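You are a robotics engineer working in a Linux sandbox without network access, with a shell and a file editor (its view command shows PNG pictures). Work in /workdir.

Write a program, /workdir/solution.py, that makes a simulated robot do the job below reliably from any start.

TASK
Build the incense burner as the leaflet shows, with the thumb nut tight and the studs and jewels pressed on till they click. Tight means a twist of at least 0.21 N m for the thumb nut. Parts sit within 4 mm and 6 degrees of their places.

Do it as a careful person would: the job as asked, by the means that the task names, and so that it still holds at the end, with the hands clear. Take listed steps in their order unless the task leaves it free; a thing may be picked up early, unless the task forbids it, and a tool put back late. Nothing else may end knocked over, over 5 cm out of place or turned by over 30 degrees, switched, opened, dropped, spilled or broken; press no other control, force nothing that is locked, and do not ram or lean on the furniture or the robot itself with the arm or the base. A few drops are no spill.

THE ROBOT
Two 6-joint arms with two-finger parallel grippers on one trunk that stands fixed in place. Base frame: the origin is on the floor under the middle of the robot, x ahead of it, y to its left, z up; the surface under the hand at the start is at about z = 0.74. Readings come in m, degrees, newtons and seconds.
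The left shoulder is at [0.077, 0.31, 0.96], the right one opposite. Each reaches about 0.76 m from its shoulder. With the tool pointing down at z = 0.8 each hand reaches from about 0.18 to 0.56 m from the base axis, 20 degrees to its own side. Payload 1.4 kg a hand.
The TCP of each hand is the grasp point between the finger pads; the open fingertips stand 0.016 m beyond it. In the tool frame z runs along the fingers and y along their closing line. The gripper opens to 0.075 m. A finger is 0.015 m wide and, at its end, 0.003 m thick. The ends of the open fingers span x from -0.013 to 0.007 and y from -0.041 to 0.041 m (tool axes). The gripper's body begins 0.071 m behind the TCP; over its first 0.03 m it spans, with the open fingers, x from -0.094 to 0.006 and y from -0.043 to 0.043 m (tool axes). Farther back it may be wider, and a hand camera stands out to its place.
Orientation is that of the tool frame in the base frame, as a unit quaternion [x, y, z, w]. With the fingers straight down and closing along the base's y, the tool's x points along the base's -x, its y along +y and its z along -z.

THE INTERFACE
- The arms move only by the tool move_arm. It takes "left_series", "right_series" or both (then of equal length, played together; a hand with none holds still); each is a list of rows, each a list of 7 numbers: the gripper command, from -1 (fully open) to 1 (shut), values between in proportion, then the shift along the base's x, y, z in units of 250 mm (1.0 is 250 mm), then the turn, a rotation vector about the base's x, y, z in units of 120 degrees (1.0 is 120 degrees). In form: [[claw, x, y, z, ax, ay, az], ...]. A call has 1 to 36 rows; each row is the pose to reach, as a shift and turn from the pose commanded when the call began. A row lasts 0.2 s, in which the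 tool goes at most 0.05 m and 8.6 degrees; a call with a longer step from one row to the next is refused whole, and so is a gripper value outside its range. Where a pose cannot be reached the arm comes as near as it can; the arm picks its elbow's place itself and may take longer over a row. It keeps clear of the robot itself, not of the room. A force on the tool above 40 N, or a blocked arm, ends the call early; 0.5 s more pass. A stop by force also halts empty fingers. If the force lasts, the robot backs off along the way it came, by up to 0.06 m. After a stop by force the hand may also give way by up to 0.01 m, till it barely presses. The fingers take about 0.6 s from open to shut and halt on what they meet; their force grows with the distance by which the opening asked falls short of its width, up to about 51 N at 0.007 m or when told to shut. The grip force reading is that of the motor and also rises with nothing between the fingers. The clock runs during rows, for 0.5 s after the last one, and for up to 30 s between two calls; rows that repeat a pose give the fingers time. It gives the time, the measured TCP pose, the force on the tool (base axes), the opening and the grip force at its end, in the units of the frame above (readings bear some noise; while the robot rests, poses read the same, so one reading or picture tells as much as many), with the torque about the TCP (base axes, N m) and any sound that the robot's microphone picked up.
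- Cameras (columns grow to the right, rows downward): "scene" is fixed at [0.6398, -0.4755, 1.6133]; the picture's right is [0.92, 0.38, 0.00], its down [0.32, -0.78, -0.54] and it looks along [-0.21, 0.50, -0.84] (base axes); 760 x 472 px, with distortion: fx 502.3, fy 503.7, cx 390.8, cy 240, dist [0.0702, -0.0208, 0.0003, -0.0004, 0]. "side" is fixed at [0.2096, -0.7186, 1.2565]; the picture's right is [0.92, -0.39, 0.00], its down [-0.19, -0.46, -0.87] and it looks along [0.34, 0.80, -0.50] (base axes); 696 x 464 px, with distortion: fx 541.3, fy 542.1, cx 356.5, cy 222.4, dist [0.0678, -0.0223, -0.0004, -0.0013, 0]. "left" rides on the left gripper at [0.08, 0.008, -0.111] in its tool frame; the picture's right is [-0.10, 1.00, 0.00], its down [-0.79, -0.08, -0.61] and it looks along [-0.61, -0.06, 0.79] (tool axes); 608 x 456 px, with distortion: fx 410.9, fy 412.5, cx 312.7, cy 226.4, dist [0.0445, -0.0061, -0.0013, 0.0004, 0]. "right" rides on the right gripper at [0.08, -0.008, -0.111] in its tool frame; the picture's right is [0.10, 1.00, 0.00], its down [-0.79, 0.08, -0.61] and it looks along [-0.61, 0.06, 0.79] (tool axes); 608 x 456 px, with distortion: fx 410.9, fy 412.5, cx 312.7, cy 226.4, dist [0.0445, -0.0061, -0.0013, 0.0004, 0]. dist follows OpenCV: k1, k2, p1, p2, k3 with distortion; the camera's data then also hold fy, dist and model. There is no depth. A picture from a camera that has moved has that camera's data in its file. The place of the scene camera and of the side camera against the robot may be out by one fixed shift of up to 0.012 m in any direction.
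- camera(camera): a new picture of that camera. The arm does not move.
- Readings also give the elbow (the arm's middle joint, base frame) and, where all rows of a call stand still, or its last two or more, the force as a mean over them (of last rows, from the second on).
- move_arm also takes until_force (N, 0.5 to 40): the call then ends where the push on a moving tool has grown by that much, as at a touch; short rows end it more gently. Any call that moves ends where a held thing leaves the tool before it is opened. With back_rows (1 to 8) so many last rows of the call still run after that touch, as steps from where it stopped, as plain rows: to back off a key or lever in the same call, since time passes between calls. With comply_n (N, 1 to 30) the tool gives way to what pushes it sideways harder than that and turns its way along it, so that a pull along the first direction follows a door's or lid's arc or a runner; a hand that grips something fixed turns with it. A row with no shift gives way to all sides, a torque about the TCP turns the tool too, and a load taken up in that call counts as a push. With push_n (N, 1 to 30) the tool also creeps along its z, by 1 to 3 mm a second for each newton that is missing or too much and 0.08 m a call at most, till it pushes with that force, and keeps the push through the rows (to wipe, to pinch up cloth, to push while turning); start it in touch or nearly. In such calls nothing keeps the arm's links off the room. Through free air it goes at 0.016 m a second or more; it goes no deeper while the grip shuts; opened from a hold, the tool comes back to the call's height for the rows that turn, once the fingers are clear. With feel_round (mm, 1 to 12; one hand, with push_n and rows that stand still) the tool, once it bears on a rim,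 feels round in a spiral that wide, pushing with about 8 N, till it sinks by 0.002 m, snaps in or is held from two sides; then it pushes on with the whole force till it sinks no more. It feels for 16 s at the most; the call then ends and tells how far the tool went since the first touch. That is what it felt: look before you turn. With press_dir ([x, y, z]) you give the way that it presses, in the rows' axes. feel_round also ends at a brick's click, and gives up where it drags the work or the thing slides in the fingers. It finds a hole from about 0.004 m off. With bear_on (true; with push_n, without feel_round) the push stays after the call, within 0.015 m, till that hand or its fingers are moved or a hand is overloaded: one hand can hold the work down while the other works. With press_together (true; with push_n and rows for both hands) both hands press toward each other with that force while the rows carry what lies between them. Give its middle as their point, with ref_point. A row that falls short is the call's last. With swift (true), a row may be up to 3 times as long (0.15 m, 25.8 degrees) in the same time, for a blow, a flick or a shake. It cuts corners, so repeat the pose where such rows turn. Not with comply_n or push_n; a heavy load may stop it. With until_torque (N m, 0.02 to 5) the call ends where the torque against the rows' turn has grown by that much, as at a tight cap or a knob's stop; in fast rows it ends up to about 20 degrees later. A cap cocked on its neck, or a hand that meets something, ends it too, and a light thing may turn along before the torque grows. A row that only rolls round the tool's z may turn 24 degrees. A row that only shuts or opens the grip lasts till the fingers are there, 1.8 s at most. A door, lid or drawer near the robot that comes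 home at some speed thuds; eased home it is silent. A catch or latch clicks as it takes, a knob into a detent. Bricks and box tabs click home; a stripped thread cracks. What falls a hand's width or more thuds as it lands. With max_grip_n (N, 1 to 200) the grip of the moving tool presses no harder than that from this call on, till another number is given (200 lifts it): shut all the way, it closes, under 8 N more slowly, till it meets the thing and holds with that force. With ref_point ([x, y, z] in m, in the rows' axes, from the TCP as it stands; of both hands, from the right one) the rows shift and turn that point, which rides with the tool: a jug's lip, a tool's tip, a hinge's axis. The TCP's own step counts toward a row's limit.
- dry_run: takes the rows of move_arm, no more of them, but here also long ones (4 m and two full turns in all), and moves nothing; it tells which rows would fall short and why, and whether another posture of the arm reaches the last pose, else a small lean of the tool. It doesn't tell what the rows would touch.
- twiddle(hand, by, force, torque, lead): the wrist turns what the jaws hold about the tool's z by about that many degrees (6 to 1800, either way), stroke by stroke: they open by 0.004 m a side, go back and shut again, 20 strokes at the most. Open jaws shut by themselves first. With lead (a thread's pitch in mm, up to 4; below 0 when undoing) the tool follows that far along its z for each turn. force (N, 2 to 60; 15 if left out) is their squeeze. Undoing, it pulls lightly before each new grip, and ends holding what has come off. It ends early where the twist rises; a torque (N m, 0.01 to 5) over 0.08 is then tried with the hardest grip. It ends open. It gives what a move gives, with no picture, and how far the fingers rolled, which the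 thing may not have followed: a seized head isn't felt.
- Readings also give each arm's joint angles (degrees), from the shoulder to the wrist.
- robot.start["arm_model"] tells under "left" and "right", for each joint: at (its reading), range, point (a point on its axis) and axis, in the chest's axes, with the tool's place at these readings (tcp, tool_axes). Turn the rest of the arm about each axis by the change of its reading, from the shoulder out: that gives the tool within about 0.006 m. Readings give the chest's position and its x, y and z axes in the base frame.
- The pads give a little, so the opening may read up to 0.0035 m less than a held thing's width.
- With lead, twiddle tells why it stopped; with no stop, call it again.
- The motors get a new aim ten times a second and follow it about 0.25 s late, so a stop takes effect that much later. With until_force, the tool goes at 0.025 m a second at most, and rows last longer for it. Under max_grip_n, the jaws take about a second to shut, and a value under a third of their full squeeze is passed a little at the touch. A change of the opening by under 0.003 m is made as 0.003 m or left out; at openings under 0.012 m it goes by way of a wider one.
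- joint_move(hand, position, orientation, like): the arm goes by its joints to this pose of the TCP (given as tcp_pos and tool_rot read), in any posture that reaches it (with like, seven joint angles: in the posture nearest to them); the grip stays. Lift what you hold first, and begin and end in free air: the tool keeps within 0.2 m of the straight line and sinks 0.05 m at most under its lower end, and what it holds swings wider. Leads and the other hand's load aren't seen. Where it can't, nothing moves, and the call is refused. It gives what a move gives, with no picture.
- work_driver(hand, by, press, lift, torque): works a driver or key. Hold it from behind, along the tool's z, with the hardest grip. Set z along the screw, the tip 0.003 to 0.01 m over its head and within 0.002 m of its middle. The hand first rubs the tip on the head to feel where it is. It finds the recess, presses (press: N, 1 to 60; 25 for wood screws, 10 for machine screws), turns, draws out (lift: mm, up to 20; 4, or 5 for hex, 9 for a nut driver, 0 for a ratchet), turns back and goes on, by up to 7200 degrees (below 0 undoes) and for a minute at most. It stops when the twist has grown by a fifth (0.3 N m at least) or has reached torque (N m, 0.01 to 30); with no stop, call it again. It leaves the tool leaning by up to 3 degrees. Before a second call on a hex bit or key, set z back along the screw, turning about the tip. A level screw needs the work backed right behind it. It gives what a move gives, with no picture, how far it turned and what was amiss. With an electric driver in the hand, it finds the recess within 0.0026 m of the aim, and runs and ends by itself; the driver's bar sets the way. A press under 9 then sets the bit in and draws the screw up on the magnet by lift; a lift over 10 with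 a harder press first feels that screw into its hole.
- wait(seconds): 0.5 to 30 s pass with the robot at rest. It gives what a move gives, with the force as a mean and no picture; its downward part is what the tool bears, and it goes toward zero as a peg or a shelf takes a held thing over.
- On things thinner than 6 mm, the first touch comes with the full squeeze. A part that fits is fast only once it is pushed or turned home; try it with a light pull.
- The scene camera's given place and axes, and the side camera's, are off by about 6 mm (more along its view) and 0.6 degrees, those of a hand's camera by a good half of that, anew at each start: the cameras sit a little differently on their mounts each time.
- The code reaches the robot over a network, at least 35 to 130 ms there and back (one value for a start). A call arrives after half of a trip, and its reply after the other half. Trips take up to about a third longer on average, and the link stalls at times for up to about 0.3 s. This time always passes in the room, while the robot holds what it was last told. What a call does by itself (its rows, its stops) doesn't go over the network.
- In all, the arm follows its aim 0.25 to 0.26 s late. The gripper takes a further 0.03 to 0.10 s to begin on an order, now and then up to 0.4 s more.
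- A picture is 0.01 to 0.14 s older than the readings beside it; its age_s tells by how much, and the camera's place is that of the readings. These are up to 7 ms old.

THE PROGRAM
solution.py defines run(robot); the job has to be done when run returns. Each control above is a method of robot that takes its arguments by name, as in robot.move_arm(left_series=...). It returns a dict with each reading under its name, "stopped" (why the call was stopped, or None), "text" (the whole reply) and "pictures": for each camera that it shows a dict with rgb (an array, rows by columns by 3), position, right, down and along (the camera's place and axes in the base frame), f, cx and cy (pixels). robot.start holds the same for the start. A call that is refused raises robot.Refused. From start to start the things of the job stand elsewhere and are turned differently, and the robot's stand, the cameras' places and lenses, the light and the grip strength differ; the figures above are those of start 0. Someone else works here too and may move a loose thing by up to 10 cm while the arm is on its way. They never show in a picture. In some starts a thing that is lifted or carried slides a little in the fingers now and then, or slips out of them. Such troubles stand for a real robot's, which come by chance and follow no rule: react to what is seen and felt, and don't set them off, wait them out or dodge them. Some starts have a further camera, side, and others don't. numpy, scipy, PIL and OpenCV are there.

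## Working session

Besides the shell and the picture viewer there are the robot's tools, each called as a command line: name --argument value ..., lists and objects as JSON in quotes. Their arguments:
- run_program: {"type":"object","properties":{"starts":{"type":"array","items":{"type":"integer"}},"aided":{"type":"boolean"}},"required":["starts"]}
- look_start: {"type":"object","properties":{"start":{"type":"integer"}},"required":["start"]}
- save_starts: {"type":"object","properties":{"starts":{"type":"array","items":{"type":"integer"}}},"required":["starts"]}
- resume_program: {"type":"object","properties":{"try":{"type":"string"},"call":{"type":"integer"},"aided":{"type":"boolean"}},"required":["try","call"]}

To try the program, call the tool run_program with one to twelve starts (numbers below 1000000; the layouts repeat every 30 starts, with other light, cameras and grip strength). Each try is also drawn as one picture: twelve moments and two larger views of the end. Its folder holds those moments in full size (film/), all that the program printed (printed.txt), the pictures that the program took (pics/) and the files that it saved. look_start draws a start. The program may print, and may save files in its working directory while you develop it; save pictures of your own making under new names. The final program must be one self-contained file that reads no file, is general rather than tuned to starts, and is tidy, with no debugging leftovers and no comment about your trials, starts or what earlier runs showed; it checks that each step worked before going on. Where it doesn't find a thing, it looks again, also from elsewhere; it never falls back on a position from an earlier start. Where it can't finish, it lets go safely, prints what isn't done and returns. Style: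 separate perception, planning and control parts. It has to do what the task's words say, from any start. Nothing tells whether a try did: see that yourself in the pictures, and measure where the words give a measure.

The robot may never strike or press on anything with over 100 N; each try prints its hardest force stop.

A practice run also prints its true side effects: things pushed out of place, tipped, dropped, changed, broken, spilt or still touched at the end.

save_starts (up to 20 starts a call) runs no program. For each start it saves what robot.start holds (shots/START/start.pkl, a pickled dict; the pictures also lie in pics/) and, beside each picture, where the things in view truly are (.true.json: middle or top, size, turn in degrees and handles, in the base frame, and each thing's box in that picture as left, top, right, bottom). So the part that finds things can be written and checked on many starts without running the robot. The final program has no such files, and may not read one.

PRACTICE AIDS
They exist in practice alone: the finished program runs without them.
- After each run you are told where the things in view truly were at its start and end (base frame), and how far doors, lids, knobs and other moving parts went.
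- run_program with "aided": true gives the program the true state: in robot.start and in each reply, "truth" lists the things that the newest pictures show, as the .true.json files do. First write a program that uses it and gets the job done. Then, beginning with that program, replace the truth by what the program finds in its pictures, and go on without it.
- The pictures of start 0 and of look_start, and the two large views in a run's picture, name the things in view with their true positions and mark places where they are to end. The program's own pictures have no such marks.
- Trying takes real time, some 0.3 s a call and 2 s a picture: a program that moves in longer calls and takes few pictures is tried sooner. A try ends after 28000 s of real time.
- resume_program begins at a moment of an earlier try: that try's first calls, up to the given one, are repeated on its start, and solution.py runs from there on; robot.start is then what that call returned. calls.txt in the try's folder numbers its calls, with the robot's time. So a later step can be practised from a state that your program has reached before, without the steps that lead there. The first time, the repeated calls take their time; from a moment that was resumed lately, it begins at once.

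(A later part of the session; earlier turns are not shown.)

```bash
cd /workdir && cat src/i_routes.py src/j_plans.py
```

```text
# =============================================================================
# Planning: clearance and routes
# =============================================================================

PARKED = np.array([0.0, -15, 117.5, 77.5, 0, 0])


class Room:
    """The table's edges, the walls beside it and the leaflet on it, from where bare table was seen."""

    LEAFLET_WIDTH, LEAFLET_TOP, LEAFLET_LEAN = 0.40, 1.03, math.radians(28)

    def __init__(self, world):
        bare = cv2.morphologyEx((world.seen_bare > 0).astype(np.uint8), cv2.MORPH_OPEN, np.ones((3, 3), np.uint8))
        xs, ys = world.cells[:, 0, 0], world.cells[0, :, 1]
        self.near = xs[np.argmax(bare.sum(1) > 25)]
        columns = np.flatnonzero(bare.sum(0) > 6)
        self.right, self.left = (ys[columns[0]], ys[columns[-1]]) if len(columns) else (-0.35, 0.45)
        far = np.maximum((bare * xs[:, None]).max(0), 0.64)
        width = round(self.LEAFLET_WIDTH / world.CELL)
        starts = [i for i in range(len(ys) - width) if self.right <= ys[i] <= self.left - self.LEAFLET_WIDTH]
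        fronts = np.array([np.percentile(far[i:i + width], 90) for i in starts] or [0.64])
        self.front = fronts.min()
        blocked = ys[starts][fronts < self.front + 0.015] if starts else np.array([-1.0, 1.0])
        self.leaflet = blocked.min(), blocked.max() + self.LEAFLET_WIDTH

    def holds(self, x, y, radius):
        """Whether something that wide has room on the table there."""
        return self.near + radius < x < self.front - radius and self.right + radius < y < self.left - radius

    def distance(self, points):
        x, y, z = points.T
        sides = np.minimum(y - min(self.right - 0.05, -0.40), max(self.left + 0.02, 0.46) - y)
        leaflet = np.maximum.reduce([
            (self.front - x) * math.cos(self.LEAFLET_LEAN) + (z - TABLE_Z) * math.sin(self.LEAFLET_LEAN),
            self.leaflet[0] - y, y - self.leaflet[1], z - self.LEAFLET_TOP])
        return np.minimum.reduce([sides, leaflet, body_distance(points)])


def ball_gaps(balls, others):
    """For each ball, its distance to the nearest of the others."""
    a, b = balls[:, :3], others[:, :3]
    squares = (a * a).sum(1)[:, None] + (b * b).sum(1) - 2 * a @ b.T
    return (np.sqrt(np.maximum(squares, 0)) - others[:, 3]).min(1) - balls[:, 3]


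def cloud_balls(shape, pose):
    return np.column_stack([apply(pose, shape.cloud), np.zeros(len(shape.cloud))])


class Obstacles:
    """What one arm has to keep clear of, with the other arm where it is or at the joints given."""

    def __init__(self, world, room, side, but=(), other_joints=None):
        self.hand, self.room = world.hands[side], room
        self.other_arm = world.hands[OTHER[side]].balls(other_joints)
        self.other_arm[FINGERS:, 3] += ARM_GUARD
        self.things = [(inverse(thing.pose), thing.shape, thing.middle) for thing in world.things
                       if thing not in but and not thing.rides_on(self.hand)]
        self.load = np.concatenate([np.zeros((0, 4))] + [
            cloud_balls(thing.shape, inverse(self.hand.pose) @ thing.pose) for thing in world.riders(self.hand)])

    def gaps(self, balls):
        """For the balls of an arm, fingers first: the distance to the nearest obstacle other than the table top."""
        centres, radii = balls[:, :3], balls[:, 3]
        distance = self.room.distance(centres)
        for to_local, shape, middle in self.things:
            near = ((centres - middle) ** 2).sum(1) < (shape.size + radii + 0.04) ** 2
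            if near.any():
                distance[near] = np.minimum(distance[near], shape.distance(apply(to_local, centres[near])))
        gaps = np.minimum(distance - radii, ball_gaps(balls, self.other_arm))
        limbs = slice(FINGERS, len(self.other_arm))
        gaps[limbs] = np.minimum(gaps[limbs], ball_gaps(balls[limbs], self.other_arm[:FINGERS]) - ARM_GUARD)
        return gaps

    def clearance(self, joints):
        balls = np.concatenate([self.hand.balls(joints), carried(self.hand.pose_at(joints), self.load)])
        return min(self.gaps(balls).min(), (balls[:, 2] - balls[:, 3]).min() - TABLE_Z,
                   2 * body_room(self.hand.side, joints, self.hand.gap))


def joint_distance(a, b):
    """Roughly how far the hand's parts move between two postures."""
    return norm(np.radians(b - a) * [0.45, 0.45, 0.4, 0.24, 0.17, 0.13])


def way_into_the_open(obstacles, joints):
    """Short steps, each the one that gains most room, by which an arm gets out of a tight place."""
    way = [joints]
    while len(way) < 6 and obstacles.clearance(way[-1]) < 0.04:
        pose = obstacles.hand.pose_at(way[-1])
        steps = [way[-1] + step * 0.025 / joint_distance(0, step) for step in np.concatenate([np.eye(6), -np.eye(6)])]
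        steps += [obstacles.hand.joints_for(moved(pose, step * 0.025)) for step in np.concatenate([np.eye(3), -np.eye(3)])]
        best = max([way[-1]] + [step for step in steps if step is not None and joint_margin(step) > 0], key=obstacles.clearance)
        if best is way[-1]:
            break
        way.append(best)
    return way[1:]


def ways_up(obstacles, joints):
    """Ways, as lists of postures, on which a route may leave a posture or, backwards, arrive at it."""
    hand, ways = obstacles.hand, [[]]
    escape = way_into_the_open(obstacles, joints)
    for before, height in [([], 0.04), ([], 0.09), (escape, 0.0), (escape, 0.12), (escape, 0.22)]:
        pose = hand.pose_at((before or [joints])[-1])
        inward = unit((arm_base(hand.side) - pose[:3, 3]) * [1, 1, 0])
        raised = [hand.joints_for(moved(pose, (UP + inward * back) * height), 2) for back in (0, 0.3, 0.6, 1.0, 1.6)]
        ways += [before + [posture] for posture in raised if posture is not None][:1]
    return ways


def plan_route(obstacles, goal):
    """Postures to pass through on a clear way to the goal, or None; a roomy way is preferred."""
    start = obstacles.hand.joints
    ends = [(joints, obstacles.clearance(joints) - 3 * MM) for joints in (start, goal)]

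    @functools.cache
    def passable(a, b, margin):
        postures = np.linspace(a, b, int(joint_distance(np.array(a), np.array(b)) / 0.018) + 3)[1:]
        return all(obstacles.clearance(joints) > min(margin, *(gap + 9 * margin * joint_distance(end, joints) for end, gap in ends))
                   for joints in postures)

    def length(route):
        return sum(joint_distance(a, b) + 0.03 for a, b in zip(route, route[1:]))

    if passable(tuple(start), tuple(goal), 0.022):
        return [goal]
    drawn_in = [[np.concatenate([end[:1], bent, [0, end[5]]]) for end in (start, goal)]
                for bent in ((15, 85, 55), (-5, 90, 70), (-15, 110, 70), (-10, 100, 10))]
    routes = sorted(([start] + up + over + down[::-1] + [goal]
                     for up, down in itertools.product(ways_up(obstacles, start), ways_up(obstacles, goal))
                     for over in [[]] + drawn_in + [[(a + b) / 2] for a, b in drawn_in]), key=length)
    return next((route[1:] for margin in (0.022, 0.008) for route in routes
                 if all(passable(tuple(a), tuple(b), margin) for a, b in zip(route, route[1:]))), None)


# =============================================================================
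# Planning: grasps, seats, and ways to bring a part to its seat
# =============================================================================

HOVER = 35 * MM
STRAINED = 6.0  # the cost from which a move is better made another way
FINGER_CORNERS = FINGER_OUTLINE[[0, 1, 3]] * [1, 0, 1]


class Grasp:
    """A way to hold a part: the tool's pose in the part's frame, and the side from which the hand comes."""

    def __init__(self, tool, away, width, cost, seats, inside):
        self.tool, self.away, self.width, self.cost, self.seats, self.inside = tool, away, width, cost, seats, inside

    def opened(self, play):
        return min(self.width + (-play if self.inside else play), FULL_GAP)

    def spun(self, spin):
        return Grasp(spin @ self.tool, spin[:3, :3] @ self.away, self.width, self.cost, self.seats, self.inside)


def grasps(width, floor, tilts, place=np.eye(4), spins=(0,), cost=0.0, seats=True, inside=False):
    """Grasps on the z axis of `place`, fingertips at `floor`; `tilts` are the least, the best and the most."""
    found = []
    for spin, tilt in itertools.product(spins, range(tilts[0], tilts[2] + 1, 5)):
        attitude = tool_attitude(spin, tilt) @ shift(*-PAD)
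        tool = place @ shift(z=floor * MM - apply(attitude, FINGER_CORNERS)[:, 2].min()) @ attitude
        found.append(Grasp(tool, place[:3, 2], width * MM, cost + ((tilt - tilts[1]) / 25) ** 2, seats, inside))
    return found


GRASPS = {
    'foot': grasps(11.8, 123, (0, 15, 45)) + grasps(5.8, 154, (0, 15, 45), cost=3.0),
    'stud': grasps(14, 2.7, (-25, 15, 35)) + grasps(4.4, 2.5, (-40, 5, 90), turn_y(180), seats=False),
    'jewel': grasps(15.8, 2.5, (-25, 10, 50)),
    'band': grasps(37.6, 2, (-35, -5, 50)),
    'bead': grasps(47.6, 9, (-35, -5, 50)),
    'neck': grasps(55.4, 11, (-35, -5, 50)),
    'capital': grasps(47, 12.5, (-25, 0, 50)),
    'washer': grasps(25.8, 1.2, (-25, 0, 50)),
    'nut': grasps(28.4, 5.5, (0, 0, 0)) + grasps(28.4, 4, (5, 5, 50), seats=False),
    'body': grasps(7.7, -20, (5, 20, 55), at_mm(0, 38.5, 89.6) @ turn_x(-6.4), (0, 180)),
    'liner': (grasps(41, 17, (10, 20, 45), inside=True)
              + grasps(30.4, -6, (0, 20, 60), at_mm(-38, 0, 35.5), cost=1.0, seats=False)),
    'grate': grasps(12.6, 9, (5, 20, 50)),
    'lid': grasps(17.4, 34, (0, 15, 55), spins=range(0, 90, 15)),
}


class Seat:
    """Where a part belongs on another thing or, with no base, on the table.

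    The part is brought to `rise` above it, meets its peg or hole at `gate` above it,
    has `play` to either side once it is on, and is pushed on with `force` at the most.
    """

    STEEPEST_PUSH = 16  # from the vertical; a flatter push would slide the foot

    def __init__(self, name, base, local, rise, gate=0.0, play=0.0, force=0.0, spins=None):
        self.name, self.base, self.local = name, base, local
        self.rise, self.gate, self.play, self.force = rise, gate, play, force
        self.spins = spins or spins_of(SHAPES[name])

    @property
    def pose(self):
        return self.local if self.base is None else self.base.pose @ self.local

    @property
    def away(self):
        return UP if self.base is None else self.pose[:3, 2]

    def push(self, force):
        return -force * (turn_z(heading(self.away)) @ turn_y(min(angle_between(self.away, UP), self.STEEPEST_PUSH)))[:3, 2]

    def error(self, thing):
        """How a thing is off the seat, as a twist in the seat's axes."""
        return twist_between(np.eye(4), thing.shape.alike(inverse(self.pose) @ thing.pose, np.eye(4)))


class Option:
    """A planned move with its cost; it is false where no move was found."""

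    def __init__(self, cost=math.inf, **details):
        self.cost = cost
        self.__dict__.update(details)

    def __bool__(self):
        return bool(self.cost < math.inf)

    def then(self, cost, **details):
        return Option(**{**self.__dict__, **details, 'cost': self.cost + cost})


def cheapest(options):
    return min(options, key=lambda option: option.cost, default=Option())


def cheapest_after(options, extra_cost):
    """The cheapest option once a further, dearly computed cost is added."""
    best = Option()
    for option in sorted(options, key=lambda o: o.cost):
        if option.cost >= best.cost:
            break
        best = cheapest([best, option.then(extra_cost(option))])
    return best


def pick_rise(thing):
    return 60 * MM if thing.name == 'foot' else HOVER


def spins_of(shape):
    return [turn_z(angle) for angle in range(0, 360, shape.period or 15)]


def along_pads(tool, direction):
    return unit(direction - tool[:3, 1] * (direction @ tool[:3, 1]))


def gap_cost(gap):
    return math.inf if gap < 1.5 * MM else (max(0.0, 7 - gap / MM) / 3) ** 2 + (max(0.0, 16 - gap / MM) / 16) ** 2


class Planner:
    def __init__(self, world, room):
        self.world, self.room = world, room
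        self.random = np.random.default_rng(0)
        self.unrest = 0.0  # chance costs, so that what has failed is not done the same way again

    def obstacles(self, side, but=(), other_joints=PARKED):
        return Obstacles(self.world, self.room, side, but, other_joints)

    def posture_cost(self, side, *tools):
        hand = self.world.hands[side]
        to_model, cost = inverse(hand.stand), 0.0
        for tool in tools:
            joints = solve_joints(side, to_model @ tool, -10)
            if joints is None:
                return math.inf
            joints = joints - hand.offsets
            margins = np.minimum(joints - JOINT_LOW, JOINT_HIGH - joints)
            if margins.min() < 3:
                return math.inf
            cost = max(cost, ((np.maximum([15, 15, 30, 18, 20, 20] - margins, 0) / 13) ** 2).sum()
                       + (joints[4] / 60) ** 2 + (joints[5] / 110) ** 2)
        return cost

    def crowding_cost(self, obstacles, tool, lift, gap, push):
        """What it costs that things, or the robot's body, are near the hand on its way along `lift` and as it pushes."""
        hand, joints = obstacles.hand, obstacles.hand.joints_for(tool)
        balls = hand.balls(joints, gap)
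        balls[FINGERS:, 3] += 6 * MM
        if (balls[:, 2] - balls[:, 3]).min() < TABLE_Z - 3 * MM:
            return math.inf
        heights = np.linspace(5 * MM, norm(lift), 2 + int(norm(lift) / 0.025))
        swept = np.concatenate([balls + np.append(unit(lift) * height, 0) for height in heights])
        aims = [hand.joints_for(moved(tool, lift))] + [leaning(hand.side, joints, share * push) for share in (0, 0.5, 1)]
        return gap_cost(obstacles.gaps(swept).min()) + gap_cost(min(body_room(hand.side, aim, gap) for aim in aims) / 2)

    def station(self, obstacles, seat, grasp, play):
        """The best of a shape's like-looking spins for a hand to work at a seat."""
        options, pose, away = [], seat.pose, seat.away
        for spin in seat.spins:
            tool = pose @ spin @ grasp.tool
            lift = along_pads(tool, away) * seat.rise
            cost = self.posture_cost(obstacles.hand.side, tool, moved(tool, lift)) + (tool[:3, 1] @ away / 0.6) ** 2
            options.append(Option(cost + self.unrest * self.random.random(), spin=spin, tool=tool, lift=lift))
        return cheapest_after(options, lambda o: self.crowding_cost(
            obstacles, o.tool, o.lift, grasp.opened(play), seat.push(seat.force)))

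    def picks(self, thing, pose=None):
        """All ways to take a thing from the table, where it is or where it might be put."""
        lying = Seat(thing.name, None, thing.pose if pose is None else pose, pick_rise(thing))
        found = []
        for side in SIDES:
            obstacles = self.obstacles(side, [thing])
            for grasp in GRASPS[thing.name]:
                station = self.station(obstacles, lying, grasp, 14 * MM)
                if station:
                    found.append(Option(station.cost + grasp.cost, thing=thing, side=side,
                                        grasp=grasp.spun(station.spin), passes=False))
        return found

    def setting(self, thing, side, grasp, seat):
        if seat.base is not None and not grasp.seats:
            return Option()
        return self.station(self.obstacles(side, self.world.riders(thing)), seat, grasp, 8 * MM)

    def carry(self, picks, seat):
        """The best way for one hand to take a thing and set it on a seat."""
        return cheapest_after(picks, lambda p: self.setting(p.thing, p.side, p.grasp, seat).cost).then(0, seat=seat)

    def meeting(self, thing, side, held, seat, samples=2500):
        """Where one hand can pass a thing to the other, so that this one can set it on the seat."""
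        taker, pairs = OTHER[side], []
        for grasp in GRASPS[thing.name]:
            cost = grasp.cost + self.setting(thing, taker, grasp, seat).cost
            for spun in map(grasp.spun, spins_of(thing.shape)) if cost < math.inf else ():
                relative = inverse(held.tool) @ spun.tool
                gap = ball_gaps(carried(relative, hand_balls(spun.width, ARM_GUARD)),
                                hand_balls(held.opened(3 * MM), ARM_GUARD)).min()
                pairs.append(Option(cost + gap_cost(gap + 2 * MM) + 0.5 * relative[1, 1] ** 2, grasp=spun))
        least = cheapest(pairs).cost
        pairs = [pair for pair in pairs if pair.cost < least + 1.2]
        options, to_part = [], inverse(held.tool)
        low = [self.room.near + 0.06, -0.2, 0.80, 10, 20, -115]
        high = [0.52, 0.2, 1.05, 110, 100, 115]
        for x, y, z, inward, tilt, roll in self.random.uniform(low, high, (samples if pairs else 0, 6)):
            giving = shift(x, y, z) @ tool_attitude(-inward * SIDES[side], tilt) @ turn_z(roll)
            cost = self.posture_cost(side, giving, moved(giving, (giving @ to_part)[:3, :3] @ held.away * HOVER))
            for pair in self.random.choice(pairs, 4) if cost < 2.5 else ():
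                pose = giving @ to_part
                taking, lift = pose @ pair.grasp.tool, pose[:3, :3] @ pair.grasp.away * HOVER
                options.append(pair.then(cost + self.posture_cost(taker, taking, moved(taking, lift)) + 7 * (z - 0.8),
                                         giving=giving, taking=taking, lift=lift))
        around = {each: self.obstacles(each, [thing]) for each in SIDES}

        def crowding(option):
            stops = [(side, option.giving), (side, moved(option.giving, -option.lift)),
                     (taker, option.taking), (taker, moved(option.taking, option.lift))]
            gaps = [around[each].clearance(self.world.hands[each].joints_for(tool)) for each, tool in stops]
            return gap_cost(min(gaps) - 12 * MM)
        return cheapest_after(options, crowding)

    def pass_over(self, picks, seat):
        """The best way to take a thing with one hand and set it on a seat with the other."""
        firsts = [cheapest(p for p in picks if p.side == side and p.grasp.away[2] < 0) for side in SIDES]
        best = cheapest_after(firsts, lambda p: self.meeting(p.thing, p.side, p.grasp, seat, 600).cost)
        return best.then(0, seat=seat, passes=True)

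    def free_spots(self, thing, sides, keep_clear=(), wanted=5):
        """Clear places on the table that are handy for these arms."""
        radius = thing.shape.radius
        spots = np.array([cell for cell in self.world.cells[::2, ::2].reshape(-1, 3)
                          if self.room.holds(cell[0], cell[1], radius + 0.02)])
        taken = np.concatenate([cloud_balls(t.shape, t.pose) for t in [*self.world.things, *keep_clear] if t is not thing])
        gaps = ball_gaps(np.column_stack([spots * [1, 1, 0], np.full(len(spots), radius)]), taken * [1, 1, 0, 0])
        costs = (np.maximum(0.06 - gaps, 0) / 0.03) ** 2 + 1e3 * (gaps < 0.025)
        for side in sides:
            costs += ((np.linalg.norm((spots - arm_base(side))[:, :2], axis=1) - 0.36) / 0.1) ** 2
        costs += 2 * np.linalg.norm(spots - thing.middle, axis=1)
        chosen = []
        for index in np.argsort(costs)[:np.count_nonzero(costs < 1e3)]:
            if len(chosen) < wanted and all(norm(spots[index] - other) > 0.05 for other in chosen):
                chosen.append(spots[index])
        return [spot * [1, 1, 0] for spot in chosen]

    def table_seats(self, thing, spots):
        yaws = range(0, thing.shape.period or 1, 30)
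        return [Seat(thing.name, None, moved(resting(thing.shape, USUAL_TILTS.get(thing.name, (0,))[0], yaw), spot), HOVER)
                for spot in spots for yaw in yaws]

    def makeshift_seats(self, thing, side, spots):
        """Where a held thing comes down on the table just as it hangs in a hand that points down."""
        poses = [tool_attitude(heading(spot - arm_base(side)), 10) @ thing.local for spot in spots]
        depths = [max(-apply(pose, thing.shape.cloud)[:, 2].min(), 18 * MM) for pose in poses]
        return [Seat(thing.name, None, moved(pose, spot + UP * (TABLE_Z + depth)), HOVER, spins=[np.eye(4)])
                for pose, spot, depth in zip(poses, spots, depths)]

    def straight(self, picks, seat):
        return self.carry(picks, seat) or self.pass_over(picks, seat)

    def relay(self, thing, picks, seat):
        """The best way to put a thing down where it can then be taken to its seat."""
        options = []
        for sides in (['left'], ['right'], SIDES):
            for stop in self.table_seats(thing, self.free_spots(thing, sides, wanted=2)):
                options.append(self.straight(picks, stop))
        return cheapest_after(options, lambda o: self.straight(self.picks(thing, o.seat.pose), seat).cost)

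    def reaches(self, seat):
        """Whether either hand could work at a seat without strain."""
        return any(grasp.cost + self.station(self.obstacles(side), seat, grasp, 8 * MM).cost < STRAINED
                   for side in SIDES for grasp in GRASPS[seat.name] if grasp.seats)

    def viewpoint(self, point, sides):
        """Where one of these hands has a near view of a point."""
        options = []
        for side, turn, tilt, distance in itertools.product(sides, (-50, -25, 0, 25, 50), (0, 15, 30, 45), (0.11, 0.18)):
            azimuth = heading(point - arm_base(side)) + turn
            tool = shift(*point) @ tool_attitude(azimuth, tilt) @ shift(0.46 * distance - 0.03, 0, -distance)
            cost = self.posture_cost(side, tool) + 10 * distance + (tilt / 40) ** 2 + self.unrest * self.random.random()
            options.append(Option(cost, side=side, tool=tool))
        return cheapest_after(options, lambda o: gap_cost(
            self.obstacles(o.side).clearance(self.world.hands[o.side].joints_for(o.tool)) - 0.02))

    def site(self, foot):
        """Where the foot is handy for both arms, with the loose parts that lie in the way there."""
        others = list(filter(self.world.is_loose, self.world.things))
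        clouds = [apply(t.pose, t.shape.cloud) for t in others]
        half, nut = foot.shape.high[0], at_mm(0, 0, 180) @ GRASPS['nut'][0].tool
        options = []
        for x, y in self.world.cells[..., :2].reshape(-1, 2):
            reaches = {side: norm((arm_base(side) - [x, y, 0])[:2]) for side in SIDES}
            nearer = min(reaches, key=reaches.get)
            if reaches[nearer] < 0.44 and self.room.holds(x, y, half + 0.015):
                pose = shift(x, y, TABLE_Z)
                gaps = [np.abs(cloud[:, :2] - [x, y]).max(1).min() - half for cloud in clouds]
                in_the_way = [t for t, gap in zip(others, gaps) if gap < (0.02 if t.name in GRASPS else 0.012)]
                if all(t.name in GRASPS for t in in_the_way):
                    cost = 0.6 * self.posture_cost(nearer, pose @ turn_z(heading(pose[:3, 3] - arm_base(nearer))) @ nut)
                    cost += (max(0.0, reaches[OTHER[nearer]] - 0.42) / 0.07) ** 2 + 0.5 * len(in_the_way)
                    cost += sum(max(0.0, 0.04 - gap) for gap in gaps if gap > 0.02) / 0.08 + 2 * max(0.0, -y)
                    cost += (max(0.0, 0.385 - x) / 0.025) ** 2
                    options.append(Option(cost, pose=pose, in_the_way=in_the_way))
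        return cheapest(options)
```

```bash
cd /workdir && cat src/m_fitting.py src/n_job.py
```

```text
# =============================================================================
# Control: fitting a part on its seat
# =============================================================================


class Fitting:
    """Sets a held part on its seat: aims by eye, feels for the way in, and lowers it."""

    ATTEMPTS = 8
    AIM = 0.6 * MM
    REST_HEIGHT = 0.0

    def __init__(self, skills, side, seat, setting):
        self.skills, self.side, self.seat, self.setting = skills, side, seat, setting
        self.world, self.arms = skills.world, skills.arms
        self.load = skills.loads[side]
        self.thing = self.load.thing

    def tool_at(self, height, beside=0.0):
        return self.seat.pose @ shift(0, beside, height) @ self.setting.spin @ self.load.grasp.tool

    @property
    def height(self):
        return self.seat.error(self.thing)[2]

    def look(self):
        self.world.track(self.skills.confirm(self.side, self.world.foot), self.thing)

    def hover(self, above_gate, tolerance, beside=0.0):
        self.arms.settle(self.side, self.tool_at(self.seat.gate + above_gate, beside), self.seat.away, tolerance, 1.8 * MM)

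    def sink(self, depth):
        self.arms.glide(self.side, moved(self.arms.aim[self.side], -self.seat.away * depth), 4)
        self.world.touched(self.side)

    def touch_down(self):
        self.sink(9 * MM)

    def bear_down(self):
        self.sink(9 * MM)

    def lift_off(self):
        self.sink(-18 * MM)

    def rub(self, width, rows=24):
        """Swings the aim across the seat's axis, ever wider and in ever new directions."""
        aim, first = self.arms.aim[self.side], self.skills.planner.random.uniform(0, 360)
        swings = [(self.seat.pose @ turn_z(first + 17 * row))[:3, 0] * width * (0.4 + 0.6 * row / rows)
                  * math.sin(row * math.pi / 2) for row in range(1, rows + 1)]
        self.arms.send(self.side, [moved(aim, swing) for swing in swings])

    def bears_on_gate(self):
        """Books that the part rests beside its way in, which tells how deep it lies in the fingers."""
        sight = np.append(unit(self.thing.local[:3, 3] - self.world.cameras[self.side].local[:3, 3]), np.zeros(3))
        self.world.belief.loosen(self.thing, np.outer(sight, sight) * (2 * MM) ** 2)
        self.world.rests_at(self.thing, self.seat.base, self.seat.local @ shift(z=self.seat.gate))

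    def is_in(self):
        return self.height < self.seat.gate - min(5 * MM, 0.3 * self.seat.gate)

    def enter(self):
        for attempt in range(self.ATTEMPTS):
            self.hover(5 * MM, 2.5 * MM)
            self.look()
            self.hover(3 * MM, self.AIM)
            self.touch_down()
            if not self.is_in():
                self.rub((4 + attempt % 3) * MM)
            self.bear_down()
            self.look()
            if self.is_in():
                return
            self.bears_on_gate()
            self.lift_off()
        raise Setback(f'the {self.thing.name} does not find its way in')

    def drive_home(self):
        if self.height > 12 * MM:
            self.arms.nudge(self.side, self.tool_at(6 * MM))
            self.world.touched(self.side)
            self.look()
        for attempt in range(4):
            if self.height > 0.8 * MM:
                self.arms.nudge(self.side, self.tool_at(-3 * MM))
                self.world.touched(self.side)
                self.look()
            if self.height < (2.5 + attempt) * MM:
                return
            self.rub(4 * MM, 12)
        raise Setback(f'the {self.thing.name} does not go down')

    def book_rest(self):
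        """Takes the part to have dropped square onto its seat from where it was let go."""
        seat, thing = self.seat, self.thing
        error = seat.error(thing)
        x, y = np.clip(error[:2], -seat.play, seat.play)
        rest = thing.shape.alike(seat.local @ shift(x, y, self.REST_HEIGHT) @ turn_z(math.degrees(error[5])), thing.local)
        across = min(seat.play / MM / 2, 1.5)
        sigmas = spread([across, across, 0.4 + 0.2 * self.REST_HEIGHT / MM], [0.4, 0.4, 2.5])
        self.world.belief.reset(thing, seat.base, rest, np.diag(sigmas ** 2))

    def run(self):
        self.skills.park(OTHER[self.side])
        self.skills.come_to(self.side, self.setting.tool, self.setting.lift, self.load.grasp.opened(8 * MM))
        self.look()
        self.enter()
        self.drive_home()
        self.skills.let_go(self.side, self.seat.base)
        self.book_rest()
        self.world.touched(self.side)
        self.skills.back_off(self.side)
        self.skills.inspect(self.side, self.thing)


class Placing(Fitting):
    """For parts that lie loose in their seats: centres them by eye just over it, and lets go without pressing."""

    def enter(self):
        self.hover(5 * MM, 2 * MM)
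        self.look()

    def drive_home(self):
        for _ in range(3):
            self.arms.settle(self.side, self.tool_at(2 * MM), UP, self.AIM, 1.2 * MM)
            self.look()
            if self.height < 4 * MM and norm(self.seat.error(self.thing)[:2]) < 1.2 * MM:
                return
        self.world.touched(self.side)
        raise Setback(f'the {self.thing.name} does not get to the middle of its seat')


class FineFitting(Fitting):
    """For small parts: first touches down beside the way in, to learn how the part lies in the fingers."""

    BESIDE = -5 * MM
    LEAST_DEPTH = 1.7 * MM

    @property
    def aside(self):
        return norm(self.seat.error(self.thing)[:2])

    def bear(self, force, rise=0.0):
        self.arms.bear(self.side, self.seat.push(force), moved(self.arms.aim[self.side], self.seat.away * rise))
        self.world.touched(self.side)

    def touch_down(self):
        self.sink(8 * MM)
        self.bear(3, 4 * MM)

    def bear_down(self):
        self.bear(7, -2 * MM)

    def lift_off(self):
        self.bear(0)
        self.sink(-9 * MM)

    def is_in(self):
        return self.height < self.seat.gate - self.LEAST_DEPTH and self.aside < 4 * MM

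    def bears_on_gate(self):
        if self.aside < 8.5 * MM:
            super().bears_on_gate()

    def enter(self):
        self.hover(3 * MM, 1.2 * MM, self.BESIDE)
        self.touch_down()
        self.look()
        self.bears_on_gate()
        self.lift_off()
        super().enter()


class PressFitting(FineFitting):
    """Presses a stud or a jewel on till it clicks."""

    def drive_home(self):
        self.skills.press(self.side, self.thing, self.seat)
        if self.thing not in self.world.clicked:
            self.look()
            if not self.is_in():
                raise Setback(f'the {self.thing.name} has missed its seat')


class ScrewFitting(FineFitting):
    """Sets the thumb nut on the rod and turns it until the thread has it."""

    REST_HEIGHT = 5.5 * MM
    LEAST_DEPTH = 3.7 * MM

    def enter(self):
        self.arms.turn(self.side, self.seat.pose, Tightening.HALF_STROKE)
        self.setting.spin = SHAPES['nut'].alike(np.eye(4), inverse(self.seat.pose) @ self.thing.pose)
        self.look()
        super().enter()

    def drive_home(self):
        self.arms.turn(self.side, self.seat.pose, -2 * Tightening.HALF_STROKE)
        self.bear(0)


class Reworking:
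    """Takes hold of a part that sits on the work already."""

    def __init__(self, skills, thing, seat):
        self.skills, self.world, self.arms, self.thing, self.seat = skills, skills.world, skills.arms, thing, seat
        planner = skills.planner
        self.station = cheapest(
            planner.station(planner.obstacles(side, [thing]), seat, grasp, 10 * MM).then(grasp.cost, side=side, grasp=grasp)
            for side in SIDES for grasp in GRASPS[thing.name] if grasp.seats)
        if not self.station:
            raise Setback(f'no hand reaches the {thing.name}')
        self.side, self.grasp = self.station.side, self.station.grasp
        self.hand = self.world.hands[self.side]
        skills.park(OTHER[self.side])

    def take_hold(self):
        spin = self.thing.shape.alike(np.eye(4), inverse(self.thing.pose) @ self.seat.pose @ self.station.spin)
        self.skills.close_on(self.side, self.thing, self.grasp.spun(spin), self.station.lift)


class Pressing(Reworking):
    """Presses home a stud or a jewel that has not clicked, or has come undone again."""

    def run(self):
        self.take_hold()
        self.skills.press(self.side, self.thing, self.seat)
        self.skills.back_off(self.side)


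class Twisting(Reworking):
    """Turns a part that sits on the rod, bearing on it so that the foot does not turn along."""

    def bear(self, force):
        self.arms.bear(self.side, self.seat.push(force))

    def turn(self, angle, **options):
        self.arms.turn(self.side, self.seat.pose, angle, **options)

    def look(self):
        self.world.touched(self.side)
        for thing in self.world.landmarks():
            self.world.belief.loosen(thing, sliding(0, 2.5))
        return self.skills.confirm(self.side, self.world.foot)


class Tightening(Twisting):
    """Runs the thumb nut down stroke by stroke, and tightens it."""

    HALF_STROKE = 90
    STROKES = 22
    TOUCHING_TWIST, FINAL_TWIST = 0.12, 0.44
    LIGHT_PUSH = 6.0

    @property
    def twist(self):
        return self.arms.reply[f'{self.side}_wrist_torque'][2]

    def grip(self):
        """Winds the open hand back and takes hold of the nut."""
        nut = self.thing
        self.turn(self.HALF_STROKE + self.hand.joints[5])
        self.world.belief.loosen(nut, np.diag(spread([0, 0, 0.6], 0) ** 2))
        self.world.track(self.look(), nut)
        upright = self.seat.pose @ shift(z=self.seat.error(nut)[2])
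        tool = nut.shape.alike(upright, self.hand.pose @ inverse(self.grasp.tool)) @ self.grasp.tool
        self.arms.settle(self.side, tool, UP, 1.5 * MM, 1.8 * MM)
        self.arms.set_gap(self.side, 0.0)
        if abs(self.hand.gap - self.grasp.width) > 4 * MM:
            raise Setback('the nut is not in the fingers')

    def quick_stroke(self):
        """Tells whether the nut has met the washer."""
        self.bear(self.LIGHT_PUSH)
        try:
            self.turn(-2 * self.HALF_STROKE, until_torque=self.TOUCHING_TWIST)
        except Setback:
            return True
        self.bear(0)
        return False

    def firm_stroke(self):
        """Turns on in small steps; tells whether the twist has come up to the final one."""
        self.bear(self.seat.force)
        turned = 0.0
        while self.twist < self.FINAL_TWIST and turned < 2 * self.HALF_STROKE:
            step = 3.5 if self.twist > 0.18 else 6.5
            self.turn(-step)
            turned += step
        tight = self.twist >= self.FINAL_TWIST
        self.turn(5)
        self.bear(0)
        return tight

    def run(self):
        arms, side, opened = self.arms, self.side, self.grasp.opened(12 * MM)
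        arms.gap_asked[side] = opened
        self.skills.come_to(side, self.station.tool, self.station.lift, opened)
        stages = [self.quick_stroke, self.firm_stroke]
        for _ in range(self.STROKES):
            self.grip()
            if stages[0]():
                del stages[0]
            arms.set_gap(side, opened)
            if not stages:
                self.skills.back_off(side)
                return
        raise Setback('the nut does not get tight')


class Squaring(Twisting):
    """Turns the capital, which the nut drags round within its play, back into line with the foot."""

    NEAR_ENOUGH = 1.5

    @property
    def askew(self):
        return math.degrees(self.seat.error(self.thing)[5])

    def run(self):
        self.look()
        self.take_hold()
        self.bear(self.seat.force)
        self.look()
        step = 0.0
        for _ in range(8):
            if abs(self.askew) > self.NEAR_ENOUGH:
                step = -math.copysign(3, self.askew)
                self.turn(step)
                self.look()
        self.turn(-step)
        self.bear(0)
        self.skills.back_off(self.side)
        self.look()


# =============================================================================
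# The job
# =============================================================================

ROD_TOP, THREAD_TOP = 143.5, 164


class Step:
    """A line of the leaflet: parts of one kind go to these places on another part. Lengths are millimetres."""

    def __init__(self, name, base, places, rise, gate, play, force=0, fitting=Fitting):
        self.name, self.base, self.places, self.fitting = name, base, places, fitting
        self.measures = rise * MM, gate * MM, play * MM, force

    def seats(self, world):
        return [Seat(self.name, world.named(self.base)[0], place, *self.measures) for place in self.places]


def on_rod(name, height, top=ROD_TOP, force=0, fitting=Fitting):
    return Step(name, 'foot', [at_mm(0, 0, height)], THREAD_TOP + 14 - height, top - height, 0.5, force, fitting)


CAPITAL, NUT = on_rod('capital', 119.7, ROD_TOP, 22), on_rod('nut', 151.7, THREAD_TOP, 22, ScrewFitting)
LEAFLET = [
    Step('stud', 'foot', [q @ STUD_SEAT for q in QUARTERS], 25, 10, 0.3, 32, PressFitting),
    Step('jewel', 'foot', [q @ JEWEL_SEAT for q in QUARTERS], 22, 5.7, 0.3, 32, PressFitting),
    on_rod('band', 44), on_rod('bead', 54), on_rod('band', 86), on_rod('neck', 96), CAPITAL,
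    on_rod('washer', 145.7, THREAD_TOP), NUT,
    Step('body', 'capital', [at_mm(0, 0, 10)], 50, 16, 1.2),
    Step('liner', 'body', [at_mm(0, 0, 56.3)], 58, 8, 5.5, fitting=Placing),
    Step('grate', 'liner', [at_mm(0, 0, 3.6)], 55, 25, 3.6, fitting=Placing),
    Step('lid', 'liner', [at_mm(0, 0, 28.4)], 30, 7.6, 2.2, fitting=Placing),
]


class Job:
    MOVES_PER_CHORE = 20
    MOST_PRESSINGS = 4
    MOST_ASKEW = math.radians(2.7)

    def __init__(self, robot):
        self.skills = Skills(robot)
        self.world, self.planner = self.skills.world, self.skills.planner
        self.site, self.nut_tight, self.pressings = None, False, collections.Counter()

    def picks(self, thing):
        return [pick for pick in self.planner.picks(thing) if pick.side in self.skills.free_sides()]

    def bring(self, side, seats):
        """Gets a held part into a hand that reaches one of the seats; gives that hand, the seat and the setting."""
        skills, planner = self.skills, self.planner
        load = skills.loads[side]
        setting = cheapest(planner.setting(load.thing, side, load.grasp, seat).then(0, seat=seat) for seat in seats)
        if setting:
            return setting.then(0, side=side)
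        meeting = cheapest(planner.meeting(load.thing, side, load.grasp, seat) for seat in seats[:4])
        if not meeting:
            return Option()
        skills.pass_over(side, meeting)
        load = skills.loads[OTHER[side]]
        return cheapest(planner.setting(load.thing, OTHER[side], load.grasp, seat).then(0, seat=seat, side=OTHER[side])
                        for seat in seats)

    def put_aside(self, side, seats=()):
        thing = self.skills.loads[side].thing
        keep_clear = [] if self.site is None else [Thing(self.world.foot.shape, self.site)]
        spots = self.planner.free_spots(thing, [side], keep_clear)
        setting = self.bring(side, seats) or self.bring(side, self.planner.table_seats(thing, spots))
        if not setting:
            self.world.fallen.add(thing.name)
            setting = self.bring(side, self.planner.makeshift_seats(thing, side, spots))
        if not setting:
            raise Setback(f'there is no room to put the {thing.name} down')
        self.skills.lay_down(setting.side, setting)

    def move(self, option, what):
        if not option:
            raise Setback(f'the {what} cannot be taken')
        self.skills.pick(option.side, option.thing, option.grasp)
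        if option.seat.base is None:
            self.put_aside(option.side, [option.seat])

    def place_foot(self, spins=None):
        """Stands the foot where both arms can work on it, once the parts that lie there are out of the way."""
        planner, foot = self.planner, self.world.foot
        site = planner.site(foot)
        if not site:
            raise Setback('there is no room for the foot')
        self.site = site.pose
        for thing in site.in_the_way:
            picks = self.picks(thing)
            spots = planner.free_spots(thing, [cheapest(picks).side] if picks else SIDES, [Thing(foot.shape, site.pose)], 3)
            self.move(cheapest(planner.carry(picks, seat) for seat in planner.table_seats(thing, spots)), thing.name)
        seat = Seat('foot', None, foot.shape.alike(site.pose, foot.pose), 2 * HOVER, spins=spins)
        self.move(planner.carry(self.picks(foot), seat), 'foot')

    def turn_foot(self, seats):
        foot = self.world.foot
        standing, spins = foot.local, []
        for spin in QUARTERS[1:]:
            foot.local = standing @ spin
            spins += [spin] if any(map(self.planner.reaches, seats)) else []
        foot.local = standing
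        self.place_foot(spins)

    def fetch(self, name, seats):
        planner = self.planner
        things = [thing for thing in self.world.named(name) if self.world.is_loose(thing)]
        if not things:
            return self.skills.search(name)
        picks = min(map(self.picks, things), key=lambda each: cheapest(each).cost)
        if not picks:
            self.skills.lose(things[0])
            return self.skills.search(name)
        option = cheapest(planner.straight(picks, seat) for seat in seats)
        if option.cost > 2 * STRAINED:
            option = planner.relay(picks[0].thing, picks, seats[0]) or option
        return self.move(option, name)

    def advance(self, step, seats):
        """Makes the next move toward filling one of the seats."""
        skills = self.skills
        for side, load in list(skills.loads.items()):
            if load.thing.name != step.name:
                self.put_aside(side)
        if self.site is None or (step.base == 'foot' and norm((self.world.foot.pose - self.site)[:3, 3]) > 0.03):
            self.place_foot()
        handy = list(filter(self.planner.reaches, seats))
        if not handy and len(step.places) > 1:
            return self.turn_foot(seats)
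        if not skills.loads:
            self.fetch(step.name, handy or seats)
        for side in list(skills.loads):
            setting = self.bring(side, handy or seats)
            if not setting:
                return self.put_aside(side)
            step.fitting(skills, setting.side, setting.seat, setting).run()
        return None

    def occupant(self, seat):
        return next((thing for thing in self.world.named(seat.name)
                     if thing.parent is seat.base and norm(seat.error(thing)[:3]) < 15 * MM), None)

    def unclicked(self):
        return [thing for step in LEAFLET if step.fitting is PressFitting for thing in self.world.named(step.name)
                if thing.parent is self.world.foot and thing not in self.world.clicked]

    def press_home(self, seat):
        self.pressings[self.occupant(seat)] += 1
        Pressing(self.skills, self.occupant(seat), seat).run()

    def tighten(self, seat):
        Tightening(self.skills, self.occupant(seat), seat).run()
        self.nut_tight = True

    def square_up(self, seat):
        Squaring(self.skills, self.occupant(seat), seat).run()

    def chores(self):
        """Yields what is still to be done, in the leaflet's order: words for it, a method and its arguments."""
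        for step in LEAFLET:
            seats = step.seats(self.world)
            empty = [seat for seat in seats if self.occupant(seat) is None]
            for number, seat in enumerate(seats, 1):
                if self.occupant(seat) in self.unclicked() and self.pressings[self.occupant(seat)] < self.MOST_PRESSINGS:
                    yield f'press {step.name} {number} home', self.press_home, [seat]
            if empty:
                yield f'fit {len(empty)} more {step.name}', self.advance, (step, empty)
            if step is NUT:
                if not self.nut_tight:
                    yield 'tighten the nut', self.tighten, seats
                seat, = CAPITAL.seats(self.world)
                capital = self.occupant(seat)
                if abs(seat.error(capital)[5]) > self.MOST_ASKEW and self.world.riders(capital) == [capital]:
                    yield 'square up the capital', self.square_up, [seat]

    def build(self):
        """Works through the chores; after a setback it clears up and goes about the chore another way."""
        moves, trouble = collections.Counter(), None
        for words in iter(lambda: next(self.chores(), [None])[0], None):
            if moves[words] == self.MOVES_PER_CHORE:
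                raise Setback(f'could not {words}: {trouble}')
            self.planner.unrest = 0.4 * moves[words]
            moves[words] += 1
            try:
                self.skills.recover()
                for _, method, arguments in itertools.islice(self.chores(), 1):
                    method(*arguments)
            except Setback as setback:
                trouble = setback

    def withdraw(self):
        """Puts down whatever is still held, and takes the hands clear of the work."""
        for _ in range(5):
            try:
                self.skills.recover()
                for side in list(self.skills.loads):
                    self.put_aside(side)
                for side in SIDES:
                    self.skills.park(side)
                return
            except Setback:
                self.planner.unrest += 0.4


def run(robot):
    job = Job(robot)
    try:
        job.skills.survey()
        job.build()
        print('The incense burner is built.', *(f'One {thing.name} has not clicked.' for thing in job.unclicked()))
    except Setback as setback:
        print(f'The incense burner is not finished from this step of the leaflet on: {setback}.')
    job.withdraw()
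```

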